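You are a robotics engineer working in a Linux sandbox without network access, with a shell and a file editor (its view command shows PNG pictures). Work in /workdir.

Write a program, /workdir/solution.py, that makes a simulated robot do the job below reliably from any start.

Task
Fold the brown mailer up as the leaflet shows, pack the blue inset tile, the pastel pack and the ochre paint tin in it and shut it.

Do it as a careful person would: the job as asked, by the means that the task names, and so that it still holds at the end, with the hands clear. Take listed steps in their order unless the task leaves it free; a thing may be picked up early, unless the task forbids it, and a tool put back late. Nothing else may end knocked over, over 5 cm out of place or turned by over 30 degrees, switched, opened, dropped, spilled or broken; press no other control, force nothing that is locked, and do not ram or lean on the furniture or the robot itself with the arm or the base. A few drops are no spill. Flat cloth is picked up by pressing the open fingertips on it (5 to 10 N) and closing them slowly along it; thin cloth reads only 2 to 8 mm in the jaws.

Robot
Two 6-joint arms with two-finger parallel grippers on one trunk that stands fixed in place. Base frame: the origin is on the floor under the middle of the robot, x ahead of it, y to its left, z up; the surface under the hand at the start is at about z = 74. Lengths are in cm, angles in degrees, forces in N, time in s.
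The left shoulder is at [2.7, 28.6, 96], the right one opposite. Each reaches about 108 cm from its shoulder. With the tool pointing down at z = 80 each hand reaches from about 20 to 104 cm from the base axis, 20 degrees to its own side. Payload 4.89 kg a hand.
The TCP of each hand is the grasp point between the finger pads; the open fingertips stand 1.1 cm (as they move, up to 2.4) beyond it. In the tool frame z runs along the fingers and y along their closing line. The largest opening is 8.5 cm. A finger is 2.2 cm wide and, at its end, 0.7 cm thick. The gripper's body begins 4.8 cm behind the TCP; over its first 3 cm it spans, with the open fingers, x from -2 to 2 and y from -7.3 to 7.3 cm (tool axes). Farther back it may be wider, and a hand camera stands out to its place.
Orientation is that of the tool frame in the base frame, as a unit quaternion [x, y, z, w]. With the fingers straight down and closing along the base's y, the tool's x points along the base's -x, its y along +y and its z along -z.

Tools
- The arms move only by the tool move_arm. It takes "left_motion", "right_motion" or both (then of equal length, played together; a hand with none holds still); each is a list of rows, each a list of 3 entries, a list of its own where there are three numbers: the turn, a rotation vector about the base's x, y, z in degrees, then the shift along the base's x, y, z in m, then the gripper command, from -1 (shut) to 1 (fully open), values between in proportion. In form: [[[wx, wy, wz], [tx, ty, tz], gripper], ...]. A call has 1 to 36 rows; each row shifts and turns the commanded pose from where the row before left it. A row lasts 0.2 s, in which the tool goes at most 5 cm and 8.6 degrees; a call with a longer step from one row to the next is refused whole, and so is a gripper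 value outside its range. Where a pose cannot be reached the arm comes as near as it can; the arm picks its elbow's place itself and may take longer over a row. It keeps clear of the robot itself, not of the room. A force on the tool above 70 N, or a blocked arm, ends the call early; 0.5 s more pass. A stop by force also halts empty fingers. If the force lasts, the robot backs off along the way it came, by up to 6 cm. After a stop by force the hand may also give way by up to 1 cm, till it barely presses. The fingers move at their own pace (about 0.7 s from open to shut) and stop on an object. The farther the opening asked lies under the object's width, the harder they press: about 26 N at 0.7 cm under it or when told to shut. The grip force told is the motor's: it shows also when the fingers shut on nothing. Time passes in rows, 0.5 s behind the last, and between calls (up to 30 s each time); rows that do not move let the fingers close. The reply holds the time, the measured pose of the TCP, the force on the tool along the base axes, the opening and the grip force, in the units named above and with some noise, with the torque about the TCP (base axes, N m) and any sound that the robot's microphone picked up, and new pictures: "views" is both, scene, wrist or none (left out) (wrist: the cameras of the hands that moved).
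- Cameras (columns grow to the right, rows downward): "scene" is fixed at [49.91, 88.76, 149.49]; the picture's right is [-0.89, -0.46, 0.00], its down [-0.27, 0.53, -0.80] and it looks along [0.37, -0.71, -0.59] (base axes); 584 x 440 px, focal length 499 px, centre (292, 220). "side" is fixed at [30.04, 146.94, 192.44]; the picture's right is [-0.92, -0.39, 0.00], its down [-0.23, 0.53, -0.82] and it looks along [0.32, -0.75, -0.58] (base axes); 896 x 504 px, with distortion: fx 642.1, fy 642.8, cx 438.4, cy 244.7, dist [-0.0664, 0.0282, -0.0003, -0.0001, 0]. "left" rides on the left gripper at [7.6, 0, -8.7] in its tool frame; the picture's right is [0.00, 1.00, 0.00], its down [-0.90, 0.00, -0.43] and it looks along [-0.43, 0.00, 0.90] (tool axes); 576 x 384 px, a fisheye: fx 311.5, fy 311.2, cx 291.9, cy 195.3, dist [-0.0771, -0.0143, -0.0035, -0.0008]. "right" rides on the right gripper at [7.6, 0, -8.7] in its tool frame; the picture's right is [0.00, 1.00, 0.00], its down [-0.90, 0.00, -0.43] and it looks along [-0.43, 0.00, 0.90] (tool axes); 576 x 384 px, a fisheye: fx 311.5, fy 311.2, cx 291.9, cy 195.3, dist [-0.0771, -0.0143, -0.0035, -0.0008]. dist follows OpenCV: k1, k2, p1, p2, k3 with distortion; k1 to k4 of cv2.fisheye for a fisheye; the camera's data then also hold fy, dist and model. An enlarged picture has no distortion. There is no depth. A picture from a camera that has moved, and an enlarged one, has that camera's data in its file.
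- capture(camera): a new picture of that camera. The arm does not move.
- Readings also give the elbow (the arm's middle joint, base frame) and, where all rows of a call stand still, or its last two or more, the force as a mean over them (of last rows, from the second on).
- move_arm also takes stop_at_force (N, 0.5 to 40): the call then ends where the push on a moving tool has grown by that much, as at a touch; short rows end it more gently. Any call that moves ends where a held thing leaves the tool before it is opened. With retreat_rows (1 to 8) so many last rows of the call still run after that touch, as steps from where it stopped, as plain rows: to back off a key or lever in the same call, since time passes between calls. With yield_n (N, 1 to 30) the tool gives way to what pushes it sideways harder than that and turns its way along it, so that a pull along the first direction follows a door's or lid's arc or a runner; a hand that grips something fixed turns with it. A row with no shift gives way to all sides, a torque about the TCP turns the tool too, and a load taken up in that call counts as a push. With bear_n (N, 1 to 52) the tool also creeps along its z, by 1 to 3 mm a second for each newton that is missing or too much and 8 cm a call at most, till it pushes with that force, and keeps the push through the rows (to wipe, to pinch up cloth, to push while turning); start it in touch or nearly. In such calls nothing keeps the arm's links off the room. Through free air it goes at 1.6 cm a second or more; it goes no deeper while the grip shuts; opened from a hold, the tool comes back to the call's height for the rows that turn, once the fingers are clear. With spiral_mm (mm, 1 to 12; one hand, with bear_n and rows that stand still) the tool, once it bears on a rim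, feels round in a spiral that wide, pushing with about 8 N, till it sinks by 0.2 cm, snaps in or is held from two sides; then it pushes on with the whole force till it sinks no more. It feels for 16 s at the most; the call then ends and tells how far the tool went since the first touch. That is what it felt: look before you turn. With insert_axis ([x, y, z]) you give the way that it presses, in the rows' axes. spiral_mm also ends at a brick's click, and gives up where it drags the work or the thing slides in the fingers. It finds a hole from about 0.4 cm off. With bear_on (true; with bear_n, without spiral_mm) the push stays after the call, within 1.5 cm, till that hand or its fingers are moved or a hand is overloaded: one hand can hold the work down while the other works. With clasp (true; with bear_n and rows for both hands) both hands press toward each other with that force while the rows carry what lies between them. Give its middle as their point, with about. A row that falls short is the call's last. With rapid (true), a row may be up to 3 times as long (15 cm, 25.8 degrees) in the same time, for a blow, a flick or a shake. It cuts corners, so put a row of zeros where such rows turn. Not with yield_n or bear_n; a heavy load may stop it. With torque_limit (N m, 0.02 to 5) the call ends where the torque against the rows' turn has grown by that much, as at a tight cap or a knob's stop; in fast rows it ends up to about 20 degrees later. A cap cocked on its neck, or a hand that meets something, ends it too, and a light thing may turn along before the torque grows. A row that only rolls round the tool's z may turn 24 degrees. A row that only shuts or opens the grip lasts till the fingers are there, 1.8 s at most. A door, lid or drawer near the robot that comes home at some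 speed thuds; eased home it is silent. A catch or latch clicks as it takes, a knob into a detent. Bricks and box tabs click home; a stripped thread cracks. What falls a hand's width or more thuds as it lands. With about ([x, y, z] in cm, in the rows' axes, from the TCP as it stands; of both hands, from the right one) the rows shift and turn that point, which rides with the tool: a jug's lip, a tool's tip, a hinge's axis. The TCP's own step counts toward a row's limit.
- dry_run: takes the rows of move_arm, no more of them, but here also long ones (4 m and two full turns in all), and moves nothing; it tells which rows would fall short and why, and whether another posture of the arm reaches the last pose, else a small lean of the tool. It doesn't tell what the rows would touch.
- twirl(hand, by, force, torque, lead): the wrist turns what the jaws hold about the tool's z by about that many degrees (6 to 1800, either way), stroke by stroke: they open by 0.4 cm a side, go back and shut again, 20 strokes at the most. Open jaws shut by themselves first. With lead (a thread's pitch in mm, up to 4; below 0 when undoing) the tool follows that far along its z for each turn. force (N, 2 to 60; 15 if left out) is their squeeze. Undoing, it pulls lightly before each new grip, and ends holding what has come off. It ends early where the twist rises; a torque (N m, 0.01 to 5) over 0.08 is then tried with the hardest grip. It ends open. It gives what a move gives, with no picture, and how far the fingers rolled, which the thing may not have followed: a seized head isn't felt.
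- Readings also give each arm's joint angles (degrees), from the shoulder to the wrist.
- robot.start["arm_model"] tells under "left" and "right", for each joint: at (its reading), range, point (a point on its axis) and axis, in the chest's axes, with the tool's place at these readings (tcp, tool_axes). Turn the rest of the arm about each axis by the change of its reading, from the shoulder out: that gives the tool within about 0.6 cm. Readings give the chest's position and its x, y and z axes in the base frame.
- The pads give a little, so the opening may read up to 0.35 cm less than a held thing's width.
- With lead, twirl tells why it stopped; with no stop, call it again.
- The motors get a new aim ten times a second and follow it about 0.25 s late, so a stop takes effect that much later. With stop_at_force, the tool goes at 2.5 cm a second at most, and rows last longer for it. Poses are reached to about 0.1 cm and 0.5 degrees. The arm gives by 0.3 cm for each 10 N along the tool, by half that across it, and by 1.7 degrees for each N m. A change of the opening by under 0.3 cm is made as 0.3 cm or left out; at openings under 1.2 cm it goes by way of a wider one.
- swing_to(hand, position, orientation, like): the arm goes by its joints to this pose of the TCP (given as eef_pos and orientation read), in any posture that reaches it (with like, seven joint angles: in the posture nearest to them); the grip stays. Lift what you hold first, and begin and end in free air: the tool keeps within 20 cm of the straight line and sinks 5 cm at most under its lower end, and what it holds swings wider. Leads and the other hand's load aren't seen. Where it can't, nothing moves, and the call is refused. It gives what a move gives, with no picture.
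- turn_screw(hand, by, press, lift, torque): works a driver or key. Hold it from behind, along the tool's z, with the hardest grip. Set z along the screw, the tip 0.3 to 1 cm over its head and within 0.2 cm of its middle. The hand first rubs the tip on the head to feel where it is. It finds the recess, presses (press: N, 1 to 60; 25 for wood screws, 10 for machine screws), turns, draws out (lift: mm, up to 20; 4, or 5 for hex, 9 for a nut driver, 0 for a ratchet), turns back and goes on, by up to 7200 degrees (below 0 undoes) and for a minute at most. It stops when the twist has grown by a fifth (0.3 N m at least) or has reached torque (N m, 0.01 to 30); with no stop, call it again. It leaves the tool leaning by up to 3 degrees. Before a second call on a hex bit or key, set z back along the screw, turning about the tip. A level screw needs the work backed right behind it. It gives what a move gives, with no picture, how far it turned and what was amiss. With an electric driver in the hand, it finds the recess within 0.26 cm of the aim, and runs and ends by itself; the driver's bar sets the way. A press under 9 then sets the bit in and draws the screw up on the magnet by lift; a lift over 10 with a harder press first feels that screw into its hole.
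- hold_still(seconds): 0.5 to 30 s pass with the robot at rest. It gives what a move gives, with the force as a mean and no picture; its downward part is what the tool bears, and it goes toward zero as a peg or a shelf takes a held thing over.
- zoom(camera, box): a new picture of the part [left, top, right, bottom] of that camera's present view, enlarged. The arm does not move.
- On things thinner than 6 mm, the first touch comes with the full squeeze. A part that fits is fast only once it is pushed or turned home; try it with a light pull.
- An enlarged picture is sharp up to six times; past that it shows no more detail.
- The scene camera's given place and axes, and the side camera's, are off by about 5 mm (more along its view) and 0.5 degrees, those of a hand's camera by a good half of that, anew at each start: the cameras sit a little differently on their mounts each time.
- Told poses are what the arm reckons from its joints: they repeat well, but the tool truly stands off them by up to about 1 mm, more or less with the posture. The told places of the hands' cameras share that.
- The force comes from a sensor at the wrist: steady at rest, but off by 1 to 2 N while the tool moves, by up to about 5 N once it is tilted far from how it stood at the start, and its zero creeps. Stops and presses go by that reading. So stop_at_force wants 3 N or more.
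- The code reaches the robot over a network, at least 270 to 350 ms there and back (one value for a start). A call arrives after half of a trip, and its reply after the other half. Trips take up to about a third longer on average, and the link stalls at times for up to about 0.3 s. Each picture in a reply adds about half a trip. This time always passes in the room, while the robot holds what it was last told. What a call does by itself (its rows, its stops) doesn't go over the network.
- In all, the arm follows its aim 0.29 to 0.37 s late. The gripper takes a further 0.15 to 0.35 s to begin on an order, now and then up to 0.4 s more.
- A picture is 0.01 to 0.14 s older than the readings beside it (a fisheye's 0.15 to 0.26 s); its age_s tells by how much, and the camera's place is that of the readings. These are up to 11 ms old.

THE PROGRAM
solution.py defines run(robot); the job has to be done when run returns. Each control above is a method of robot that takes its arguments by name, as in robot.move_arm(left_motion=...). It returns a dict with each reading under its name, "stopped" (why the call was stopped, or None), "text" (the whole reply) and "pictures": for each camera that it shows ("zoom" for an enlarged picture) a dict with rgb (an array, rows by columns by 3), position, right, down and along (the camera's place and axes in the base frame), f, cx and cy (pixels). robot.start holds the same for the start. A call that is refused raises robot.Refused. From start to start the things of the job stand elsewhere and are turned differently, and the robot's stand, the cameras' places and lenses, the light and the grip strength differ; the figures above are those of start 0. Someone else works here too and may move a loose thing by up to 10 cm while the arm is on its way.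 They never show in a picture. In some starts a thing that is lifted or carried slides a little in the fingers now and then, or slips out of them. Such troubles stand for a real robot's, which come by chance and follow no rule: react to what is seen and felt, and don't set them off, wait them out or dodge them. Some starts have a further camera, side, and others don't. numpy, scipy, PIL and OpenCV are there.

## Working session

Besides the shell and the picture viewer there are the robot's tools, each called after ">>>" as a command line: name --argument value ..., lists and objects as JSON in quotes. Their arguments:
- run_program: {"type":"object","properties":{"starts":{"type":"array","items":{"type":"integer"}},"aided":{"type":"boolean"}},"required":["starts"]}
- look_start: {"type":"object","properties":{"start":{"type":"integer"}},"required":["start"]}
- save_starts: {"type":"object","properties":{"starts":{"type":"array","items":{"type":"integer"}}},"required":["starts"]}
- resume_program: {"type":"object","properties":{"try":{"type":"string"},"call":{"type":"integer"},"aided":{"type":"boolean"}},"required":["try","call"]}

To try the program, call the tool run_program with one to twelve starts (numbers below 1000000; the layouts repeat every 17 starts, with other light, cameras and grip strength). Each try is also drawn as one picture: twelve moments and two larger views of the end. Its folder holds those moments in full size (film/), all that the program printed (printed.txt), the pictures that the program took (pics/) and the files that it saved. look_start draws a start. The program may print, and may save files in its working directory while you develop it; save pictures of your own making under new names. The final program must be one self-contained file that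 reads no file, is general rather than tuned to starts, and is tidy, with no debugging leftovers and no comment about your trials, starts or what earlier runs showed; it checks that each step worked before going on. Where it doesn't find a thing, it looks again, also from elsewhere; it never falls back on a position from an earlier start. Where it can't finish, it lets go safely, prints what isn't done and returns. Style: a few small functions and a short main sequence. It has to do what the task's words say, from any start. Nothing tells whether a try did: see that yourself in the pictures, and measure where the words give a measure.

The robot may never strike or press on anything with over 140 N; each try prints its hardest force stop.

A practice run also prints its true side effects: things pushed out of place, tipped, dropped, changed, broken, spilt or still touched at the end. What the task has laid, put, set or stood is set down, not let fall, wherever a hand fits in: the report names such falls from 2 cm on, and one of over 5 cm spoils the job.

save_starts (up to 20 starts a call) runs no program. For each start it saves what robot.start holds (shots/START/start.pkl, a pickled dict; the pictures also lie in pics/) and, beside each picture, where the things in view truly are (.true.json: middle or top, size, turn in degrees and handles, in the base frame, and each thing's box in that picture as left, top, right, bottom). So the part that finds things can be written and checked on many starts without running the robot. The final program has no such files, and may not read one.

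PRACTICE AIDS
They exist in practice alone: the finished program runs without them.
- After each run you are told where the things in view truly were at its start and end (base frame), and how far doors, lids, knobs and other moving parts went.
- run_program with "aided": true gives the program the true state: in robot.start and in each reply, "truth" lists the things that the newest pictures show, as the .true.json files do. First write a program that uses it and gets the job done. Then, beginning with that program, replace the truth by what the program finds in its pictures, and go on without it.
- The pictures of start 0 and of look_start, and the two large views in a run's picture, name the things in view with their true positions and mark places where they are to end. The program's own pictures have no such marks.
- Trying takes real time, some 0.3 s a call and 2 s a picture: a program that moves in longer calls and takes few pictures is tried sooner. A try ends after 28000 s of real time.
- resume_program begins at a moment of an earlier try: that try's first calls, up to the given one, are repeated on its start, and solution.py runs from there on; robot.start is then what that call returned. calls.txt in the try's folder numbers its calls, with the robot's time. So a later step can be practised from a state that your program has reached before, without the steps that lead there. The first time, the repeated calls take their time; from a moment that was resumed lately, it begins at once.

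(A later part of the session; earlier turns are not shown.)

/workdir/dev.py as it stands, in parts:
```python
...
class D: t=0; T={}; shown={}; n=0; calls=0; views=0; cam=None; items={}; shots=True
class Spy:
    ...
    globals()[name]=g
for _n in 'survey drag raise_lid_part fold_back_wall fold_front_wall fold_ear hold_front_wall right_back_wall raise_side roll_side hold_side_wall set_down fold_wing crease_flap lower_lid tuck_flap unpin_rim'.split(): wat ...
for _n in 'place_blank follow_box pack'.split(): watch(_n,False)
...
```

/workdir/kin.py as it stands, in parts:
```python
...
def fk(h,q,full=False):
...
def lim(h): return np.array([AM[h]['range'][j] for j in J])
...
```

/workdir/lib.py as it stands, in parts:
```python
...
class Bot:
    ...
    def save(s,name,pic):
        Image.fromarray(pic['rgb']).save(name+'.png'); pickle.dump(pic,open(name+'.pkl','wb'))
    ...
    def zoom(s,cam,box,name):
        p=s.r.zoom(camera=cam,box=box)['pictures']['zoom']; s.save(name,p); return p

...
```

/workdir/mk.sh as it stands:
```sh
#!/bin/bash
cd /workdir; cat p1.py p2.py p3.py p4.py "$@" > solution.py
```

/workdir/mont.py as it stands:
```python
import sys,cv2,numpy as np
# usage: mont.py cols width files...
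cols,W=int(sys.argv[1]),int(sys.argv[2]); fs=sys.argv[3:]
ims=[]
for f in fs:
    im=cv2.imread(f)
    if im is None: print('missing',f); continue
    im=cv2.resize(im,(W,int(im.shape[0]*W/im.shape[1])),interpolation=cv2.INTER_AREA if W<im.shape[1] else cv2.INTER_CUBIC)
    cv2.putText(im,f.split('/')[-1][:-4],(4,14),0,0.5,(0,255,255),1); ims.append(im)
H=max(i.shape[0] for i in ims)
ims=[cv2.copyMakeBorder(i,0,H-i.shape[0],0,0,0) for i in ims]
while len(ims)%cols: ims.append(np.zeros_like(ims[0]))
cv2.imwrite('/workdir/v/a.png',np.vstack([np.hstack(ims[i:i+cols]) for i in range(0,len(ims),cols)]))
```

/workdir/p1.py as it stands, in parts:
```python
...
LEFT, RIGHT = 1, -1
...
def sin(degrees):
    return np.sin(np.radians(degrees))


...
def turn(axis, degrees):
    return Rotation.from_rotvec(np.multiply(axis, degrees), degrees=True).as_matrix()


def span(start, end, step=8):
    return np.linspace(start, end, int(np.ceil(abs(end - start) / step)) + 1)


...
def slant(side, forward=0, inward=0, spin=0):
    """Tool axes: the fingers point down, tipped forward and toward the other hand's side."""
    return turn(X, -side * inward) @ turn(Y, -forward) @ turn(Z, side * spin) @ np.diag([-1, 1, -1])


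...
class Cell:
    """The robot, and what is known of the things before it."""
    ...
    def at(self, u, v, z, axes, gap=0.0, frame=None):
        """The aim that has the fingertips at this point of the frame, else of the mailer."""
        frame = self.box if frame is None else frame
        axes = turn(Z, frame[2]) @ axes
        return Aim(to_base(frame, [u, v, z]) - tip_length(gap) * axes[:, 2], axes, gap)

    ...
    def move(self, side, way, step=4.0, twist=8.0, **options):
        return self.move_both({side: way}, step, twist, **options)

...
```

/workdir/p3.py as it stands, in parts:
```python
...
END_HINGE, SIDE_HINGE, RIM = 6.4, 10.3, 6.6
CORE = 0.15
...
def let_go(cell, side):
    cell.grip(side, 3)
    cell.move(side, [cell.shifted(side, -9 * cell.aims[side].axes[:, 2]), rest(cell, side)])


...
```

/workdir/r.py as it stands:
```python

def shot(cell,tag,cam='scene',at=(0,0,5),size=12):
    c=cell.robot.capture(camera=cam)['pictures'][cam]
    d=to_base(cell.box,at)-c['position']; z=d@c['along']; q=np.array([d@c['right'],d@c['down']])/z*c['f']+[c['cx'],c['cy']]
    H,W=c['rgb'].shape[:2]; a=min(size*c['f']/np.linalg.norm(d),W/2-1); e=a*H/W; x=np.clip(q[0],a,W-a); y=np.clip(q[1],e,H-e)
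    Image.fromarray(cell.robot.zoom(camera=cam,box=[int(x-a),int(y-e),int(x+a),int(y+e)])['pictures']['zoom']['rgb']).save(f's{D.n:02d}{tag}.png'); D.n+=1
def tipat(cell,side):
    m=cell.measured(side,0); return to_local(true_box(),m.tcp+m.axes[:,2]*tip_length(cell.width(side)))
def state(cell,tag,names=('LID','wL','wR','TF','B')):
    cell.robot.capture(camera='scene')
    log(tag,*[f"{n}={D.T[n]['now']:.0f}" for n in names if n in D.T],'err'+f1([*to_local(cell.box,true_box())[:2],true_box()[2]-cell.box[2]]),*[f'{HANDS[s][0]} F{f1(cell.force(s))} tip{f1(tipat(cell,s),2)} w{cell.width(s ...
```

View /workdir/v/a.png

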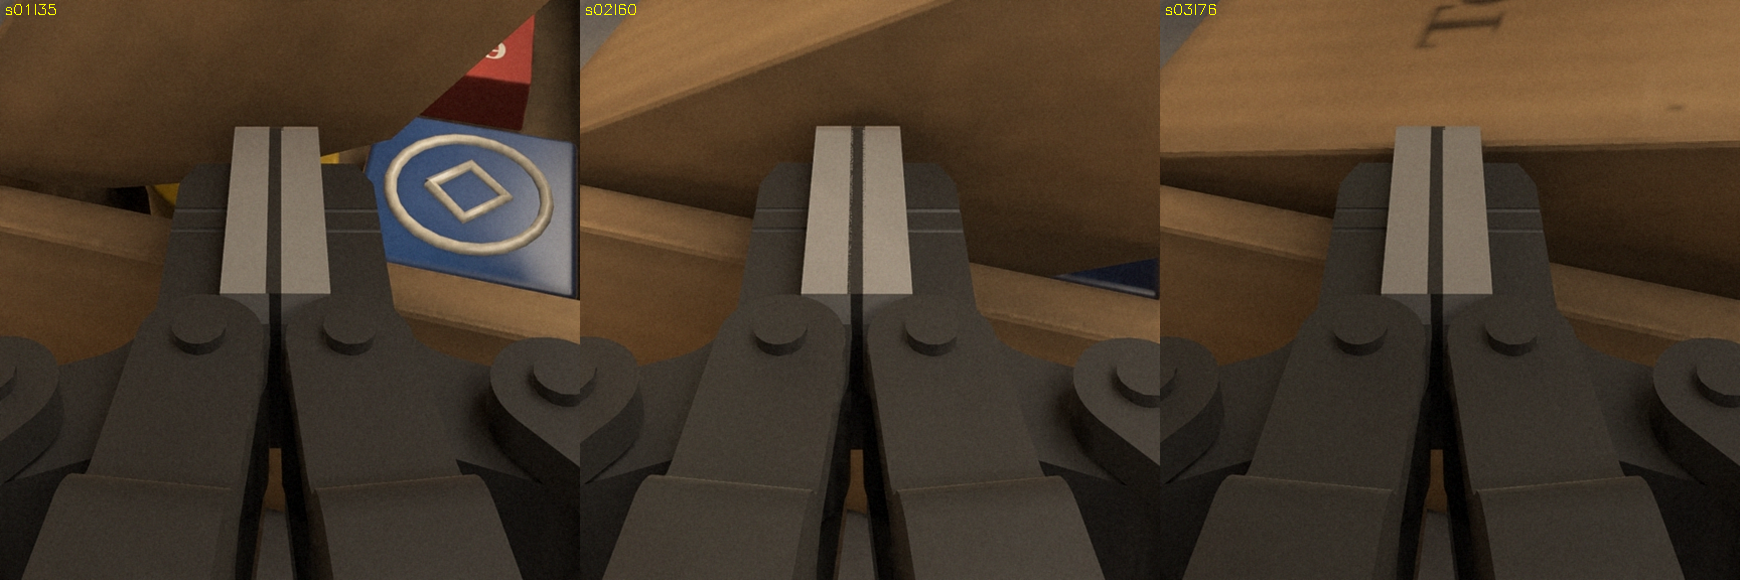

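```bash
cd /workdir && python3 -c "
from kin import *
np.set_printoptions(precision=1,suppress=True)
q=np.array([-2.3, 60.8, 101.8, 208.9, 15.8, 136.8])
p,Q,P,A=fk('left',q,True); print(p,P,A.round(2),sep='\n')
print(lim('left'))
"; grep -l "leant" runs/*/log.txt; grep -h -B2 -A2 "leant" runs/03[5-8]*/log.txt | cut -c1-170 | grep -v hardest | head -40
```

```text
[67.9  7.8 82. ]
[[  6.   42.   96. ]
 [  6.6  28.2  96. ]
 [ 43.1  42.8 116.7]
 [ 54.8  43.3  79.3]
 [ 55.3  30.6  79.3]
 [ 64.6  21.3  84.7]]
[[ 0.   0.  -1. ]
 [-0.   1.   0. ]
 [-0.   1.  -0. ]
 [ 0.  -1.  -0. ]
 [ 0.7  0.   0.7]
 [-0.2  0.9  0.2]]
[[-170.  170.]
 [ -95.  112.]
 [   2.  164.]
 [ -66.  273.]
 [-170.  170.]
 [-175.  175.]]
runs/035_start10/log.txt
runs/038_start4/log.txt
runs/040_start4/log.txt
pin eBL=90 iL=92  | l[-0.0 9.8 7.7] F[2.2 -0.5 24.9] r[-4.0 -20.0 13.0] F[0.1 -0.3 0.2]
flap   | l[-0.0 9.8 7.7] F[1.7 -0.3 24.8] r[6.4 2.1 20.6] F[-0.1 0.0 0.5] w0.27
      ! the right forearm leant on something, up to 30 N
held B=86 LID=-18 TF=111 box[0.8, -0.1, 0.1] 4 t0 | l[0.1 9.8 7.7] F[7.2 -2.6 22.6] r[10.4 2.6 18.1] F[0.5 5.2 9.9] w0.27
      ! the right forearm leant on something, up to 23 N
rest B=91 LID=-4 TF=65 box[0.7, -0.1, 0.2] 4 t0 | l[0.1 9.8 7.7] F[2.6 -1.2 25.1] r[-1.9 2.1 22.3] F[0.7 -2.7 0.3] w3.0
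lid LID=75 box[0.7, -0.1, 0.2] 4 t0 | l[0.0 9.8 7.7] F[1.8 -1.6 24.8] r[-3.4 2.0 9.4] F[0.3 -0.7 2.2]
--
    TF^115
291 crease_flap  B=91 LID=-8 TF=68 iL=85 tL=95 err[-0.1 0.3 -0.2]
    !293 the left forearm leant on something, up to 34 N
```

```bash
cd /workdir; grep -h "hold_side_wall\|fold_wing" runs/03[78]*/log.txt | grep -o "^[0-9]* [a-zA-Z_]*\|err\[[^]]*\]" | tr '\n' ' ' | sed 's/hold_side_wall/H/g;s/fold_wing/W/g;s/err//g' | fold -w 220; cat > t.py <<'EOF'
def run(robot):
    cell=Cell(Spy(robot)); cell.box=np.array([67.8,-4.4,-1]); side=LEFT
    cell.aims[LEFT]=cell.aims[LEFT]._replace(gap=0);cell.aims[RIGHT]=cell.aims[RIGHT]._replace(gap=0)
    let_go(cell,LEFT)
    def at_wing(angle, opened=1.0):
        swing = turn(Z, -side * np.interp(angle, [55, 90, 130], [35, 25, 0]))
        axes, across = swing @ slant(side, 0, 70, 90), swing[:, 0]
        along = turn(Z, side * angle) @ (side * Y)
        push = side * np.cross(Z, along)
        gap = opened * (4 * sin(angle) + np.interp(angle, [55, 90, 130], [1.3, 0.9, 0.35])) / across[0]
        depth = CORE + 1.1 * abs(axes[:, 0] @ push) + 0.9 * max(0, -across @ push)
        return cell.at(*([END_HINGE, side * 9.1, 12] + 4 * along - depth * push + across * gap / 2), axes, gap)
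    axes = slant(side, 0, 70, 90); N=('LID','wL','B')
    def st(t,pic=True):
        state(cell,f'{t} g{cell.aims[side].gap:.2f}',N)
        if pic: Image.fromarray(cell.robot.zoom(camera='left',box=[108,60,468,300])['pictures']['zoom']['rgb']).save(f's{D.n:02d}_{t}.png'); D.n+=1
    cell.move(side, [cell.at(3, side * 20, 13, axes), cell.at(10, side * 18, 12, axes), at_wing(-20, 0)])
    st('pre',False)
    cell.move(side, [at_wing(angle, 0) for angle in span(-20, 55, 6)], step=1); st('55')
    cell.move(side, [at_wing(55, opened) for opened in np.linspace(0, 1, 11)]); st('55o')
    for a,b in((55,75),(75,90),(90,105),(105,120),(120,135),(135,150),(150,160)):
        cell.move(side, [at_wing(angle) for angle in span(a, b, 4)], step=1); st(b)
EOF
./mk.sh dev.py r.py t.py
```

```text
130 HL [-0.1 -0.1 0.7] 213 HL [-0 0 -0.1] 224 WR [0.1 0 -0.1] 228 HR [0.1 0 -0.1] 241 WL [0.2 0 -0.1] 159 HL [-0 -0.1 -0.4] 243 HL [-0.2 -0 -0.3] 254 WR [-0.1 -0 0.7] 258 HR [-0.1 0.1 0.7] 271 WL [-0.1 0.2 -0.3] 162 HL [
-0.1 -0.1 -0.6] 245 HL [-0.1 -0.1 0.5] 257 WR [-0.1 -0.1 0.5] 261 HR [-0.1 0 0.5] 275 WL [-0.1 0 -0.5] 151 HL [-0 0 -0] 233 HL [-0 -0.1 0] 245 WR [-0.1 -0.1 0] 249 HR [-0.1 0 0] 263 WL [-0.2 0.1 0] 148 HL [-0.1 -0 -0.2] 
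231 HL [0.1 -0.1 0] 243 WR [0.1 -0.1 0] 247 HR [0.1 0 0] 261 WL [-0 0.1 0] 164 HL [-0.1 0.1 -0.3] 246 HL [-0.2 -0 -0.2] 258 WR [-0.2 -0 -0.2] 262 HR [-0.1 0.2 -0.2] 276 WL [-0 0.3 -0.2] 163 HL [-0.1 0.1 -0] 245 HL [0 -0.
1 0.1] 257 WR [-0.1 0 0.1] 261 HR [-0.1 0 0.1] 275 WL [-0.1 0 0.1] 192 HL [0 -0.1 0.1] 274 HL [0.1 0 0.1] 286 WR [0 0 0.1] 290 HR [0 0 0.1] 304 WL [0.1 0.1 0.1] 
```

>>> resume_program --try "038_start1" --call 249 --aided true

```text
start 1: the program ran to its end; ended at 615 s after 31 calls; force stops 0; side effects: order box right side is still touched; order box right inner is still touched; order box left dust is still touched; picture: runs/041_start1/film.png
truly, at the start (base frame, cm): brown mailer middle [71.3, -2.1, 74.1], turned -100.0 degrees; blue inset tile middle [80.7, 33.3, 74.8], turned -80.0 degrees; brown mailer inside top [71.7, -2.1, 74.3], turned -100.0 degrees; pastel pack middle [71.0, -30.7, 74.8], turned -12.0 degrees; ochre paint tin middle [91.3, -25.0, 74.8], turned -102.0 degrees; brown mailer left front ear middle [64.1, 12.2, 74.1], turned to -0.0 degrees (shut 90.0, open 0.0); brown mailer left inner wall middle [74.7, 18.1, 74.1], turned to 0.0 degrees (shut 90.0, open 0.0); brown mailer left wall top middle [74.1, 14.7, 74.1], turned to 0.0 degrees (shut 90.0, open 0.0); brown mailer left outer wall middle [73.5, 11.2, 74.1], turned to 0.0 degrees (shut 90.0, open 0.0); brown mailer right inner wall middle [67.8, -22.2, 74.1], turned to 0.0 degrees (shut 90.0, open 0.0); brown mailer front wall middle [61.9, -0.5, 74.1], turned to 0.0 degrees (shut 90.0, open 0.0); brown mailer left back ear middle [82.7, 9.0, 74.1], turned to 0.0 degrees (shut 90.0, open 0.0); brown mailer right wall top middle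 [68.4, -18.8, 74.1], turned to 0.0 degrees (shut 90.0, open 0.0); brown mailer right outer wall middle [69.0, -15.4, 74.1], turned to 0.0 degrees (shut 90.0, open 0.0); brown mailer right front ear middle [59.8, -13.2, 74.1], turned to -0.0 degrees (shut 90.0, open 0.0); brown mailer right back ear middle [78.4, -16.3, 74.1], turned to 0.0 degrees (shut 90.0, open 0.0)
truly, at the end (base frame, cm): brown mailer middle [68.4, -4.9, 74.5], turned -95.0 degrees; blue inset tile middle [66.0, -1.8, 75.5], turned -94.0 degrees; brown mailer inside top [68.8, -4.9, 74.6], turned -95.0 degrees; pastel pack middle [68.5, -8.3, 75.4], turned -5.0 degrees; ochre paint tin middle [71.6, -2.2, 75.6], turned -119.0 degrees; brown mailer left lid wing middle [71.6, 3.5, 86.7], turned to 94.1 degrees (shut 90.0, open 0.0); brown mailer right front ear middle [64.0, -14.6, 77.2], turned to 90.0 degrees (shut 90.0, open 0.0); brown mailer right wall top middle [67.5, -15.0, 80.4], turned to 91.1 degrees (shut 90.0, open 0.0); brown mailer right inner wall middle [67.5, -14.6, 77.3], turned to 89.3 degrees (shut 90.0, open 0.0); brown mailer right outer wall middle [67.5, -15.3, 77.3], turned to 90.4 degrees (shut 90.0, open 0.0); brown mailer left wall top middle [69.3, 4.9, 81.1], turned to 89.2 degrees (shut 90.0, open 0.0); brown mailer right back ear middle [71.0, -15.3, 77.1], turned to 90.0 degrees (shut 90.0, open 0.0); brown mailer lid middle [73.1, -5.7, 86.8], turned to 12.7 degrees (shut 90.0, open 0.0); brown mailer left back ear middle [72.7, 4.7, 77.7], turned to 89.6 degrees (shut 90.0, open 0.0); brown mailer right lid wing middle [70.0, -14.5, 86.1], turned to 94.7 degrees (shut 90.0, open 0.0); brown mailer left inner wall middle [69.3, 4.6, 78.0], turned to 90.1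 degrees (shut 90.0, open 0.0)
truly, parts that move: brown mailer left front ear turns from 90 (shut) to 0 (open) degrees: -0 at the start, -8.4 to 166 on the way, 89.6 at the end; brown mailer left inner wall turns from 90 (shut) to 0 (open) degrees: 0 at the start, 0 to 109.6 on the way, 90.1 at the end; brown mailer left wall top turns from 90 (shut) to 0 (open) degrees: 0 at the start, -0.2 to 99.3 on the way, 89.2 at the end; brown mailer left outer wall turns from 90 (shut) to 0 (open) degrees: 0 at the start, 0 to 90.4 on the way, 89.6 at the end; brown mailer right inner wall turns from 90 (shut) to 0 (open) degrees: 0 at the start, 0 to 110.6 on the way, 89.3 at the end; brown mailer front wall turns from 90 (shut) to 0 (open) degrees: 0 at the start, 0 to 138.9 on the way, 89.8 at the end; brown mailer left back ear turns from 90 (shut) to 0 (open) degrees: 0 at the start, -27.5 to 145.6 on the way, 89.6 at the end; brown mailer right wall top turns from 90 (shut) to 0 (open) degrees: 0 at the start, -0.2 to 99.5 on the way, 91.1 at the end
```

```bash
cd /workdir && grep -v hardest runs/041_start1/log.txt | sed 's/ r F.*//'; python3 mont.py 3 520 runs/041_start1/s0*.png
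```

```text
pre g-0.00 LID=-1 wL=1 B=90 err[-0.1 0.1 0] l F[-0.9 3.3 -1.7] tip[9.01 12.3 11.96] w0.00
55 g0.00 LID=-1 wL=14 B=90 err[-0.5 0.2 2] l F[2.6 6.6 -2] tip[4.47 11.61 11.98] w0.00
55o g5.59 LID=13 wL=11 B=90 err[-0.7 0.2 3] l F[1.2 6.1 -0.2] tip[7.04 9.72 11.96] w5.68
75 g5.66 LID=16 wL=21 B=90 err[-0.6 0.1 3] l F[2.7 8.2 -0.8] tip[6.38 9.02 12.01] w5.80
90 g5.41 LID=17 wL=26 B=90 err[-0.4 -0.1 1] l F[2.1 8.9 -0.3] tip[5.57 8.71 11.97] w5.68
105 g4.73 LID=19 wL=36 B=90 err[-0.4 -0 1] l F[2 9.4 -0.5] tip[5.37 8.08 12.05] w5.16
120 g3.98 LID=20 wL=57 B=90 err[-0.2 -0.2 0] l F[1.9 12.9 -0.2] tip[5.02 7.88 12.07] w4.52
135 g3.18 LID=17 wL=81 B=90 err[0.2 -0.3 -2] l F[-0.3 10.9 -0.8] tip[4.47 7.34 12.01] w3.88
150 g2.35 LID=12 wL=92 B=90 err[0.4 -0.4 -3] l F[-0.3 11.7 -0.6] tip[4.59 6.78 12.09] w3.32
160 g1.72 LID=13 wL=94 B=90 err[0.6 -0.5 -4] l F[-0.2 12.5 0.3] tip[4.66 6.65 12.11] w3.36
```

View /workdir/v/a.png

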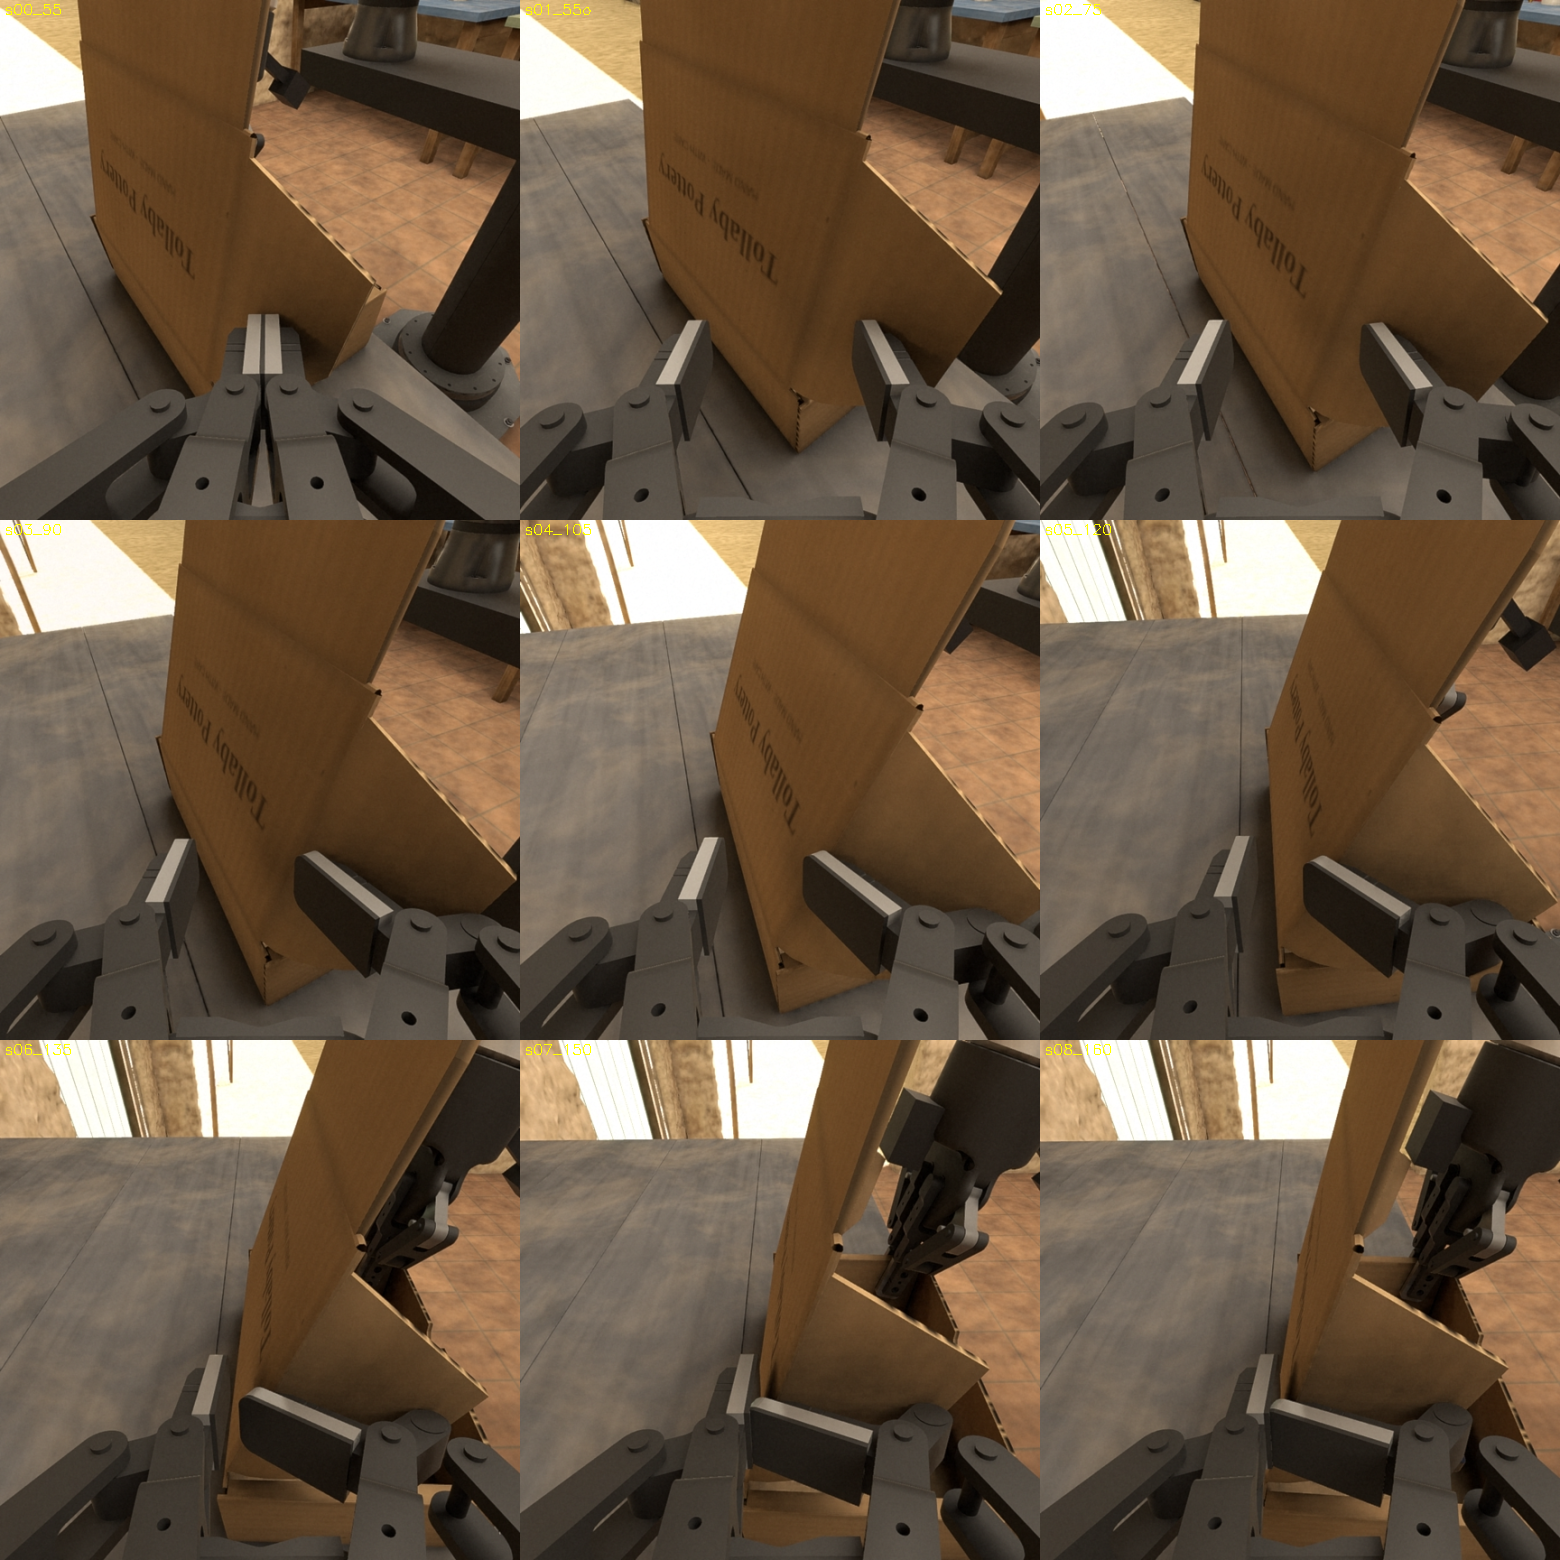

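```bash
cd /workdir; for s in 0 8 2; do grep -h "raise_lid\|back_wall\|front_wall\|fold_ear" runs/038_start$s/log.txt; done; python3 mont.py 3 580 runs/038_start0/0[5-7]*.png runs/038_start8/*lid_part.png runs/038_start8/*fold_back*.png runs/038_start8/*fold_front*.png
```

```text
73 raise_lid_part felt1.5 B=21 err[0 -0.1 0.6]
81 fold_back_wall felt8.2 B=91 LID=2 eBR=-26 wR=2 err[0 -0.1 0.6]
90 fold_front_wall felt7.8 B=89 F=81 eBL=-26 err[0.2 -0.2 0.6]
99 fold_earR felt0.8 B=84 eBR=86 err[0.3 -0.2 1.6]
107 fold_earR felt1.1 F=74 eFR=94 err[0.3 -0.2 1.6]
112 hold_front_wall  F=90 err[0 -0.4 0.6]
121 fold_earL felt1.4 eBL=85 err[0 -0.4 -0.4]
129 fold_earL felt1.4 eFL=93 err[0 -0.4 -0.4]
134 right_back_wall  B=91 err[0 -0.4 -0.4]
102 raise_lid_part felt1.6 B=20 err[0.3 -0 0.8]
110 fold_back_wall felt8.5 B=92 LID=2 eBR=-28 wR=2 err[0.3 -0 0.8]
119 fold_front_wall felt7.1 F=80 eBL=-28 err[0.4 -0.1 0.8]
128 fold_earR felt0.8 B=86 eBR=86 err[0.5 -0.1 1.8]
136 fold_earR felt0.8 F=74 eFR=94 err[0.5 -0.1 1.8]
141 hold_front_wall  F=89 err[0.2 -0.2 -0.2]
150 fold_earL felt1.0 B=82 eBL=84 err[0.2 -0.3 -0.2]
158 fold_earL felt0.9 eFL=96 err[0.2 -0.3 -0.2]
163 right_back_wall  B=92 err[0.1 -0.3 -0.2]
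59 raise_lid_part felt1.6 B=20 err[0.1 -0 0.8]
67 fold_back_wall felt8.7 B=91 LID=2 eBR=-26 wR=2 err[0.1 -0.1 0.8]
76 fold_front_wall felt7.2 B=89 F=80 eBL=-26 err[0.3 -0.1 0.8]
85 fold_earR felt1.4 B=85 eBR=86 err[0.3 -0.1 0.8]
93 fold_earR felt0.8 F=73 eFR=94 err[0.3 -0.1 0.8]
98 hold_front_wall  F=90 err[0 -0.2 -0.2]
107 fold_earL felt1.5 B=80 eBL=85 err[0.1 -0.2 -0.2]
115 fold_earL felt0.7 eFL=94 err[0.1 -0.2 -0.2]
120 right_back_wall  B=92 err[0 -0.2 -0.2]
```

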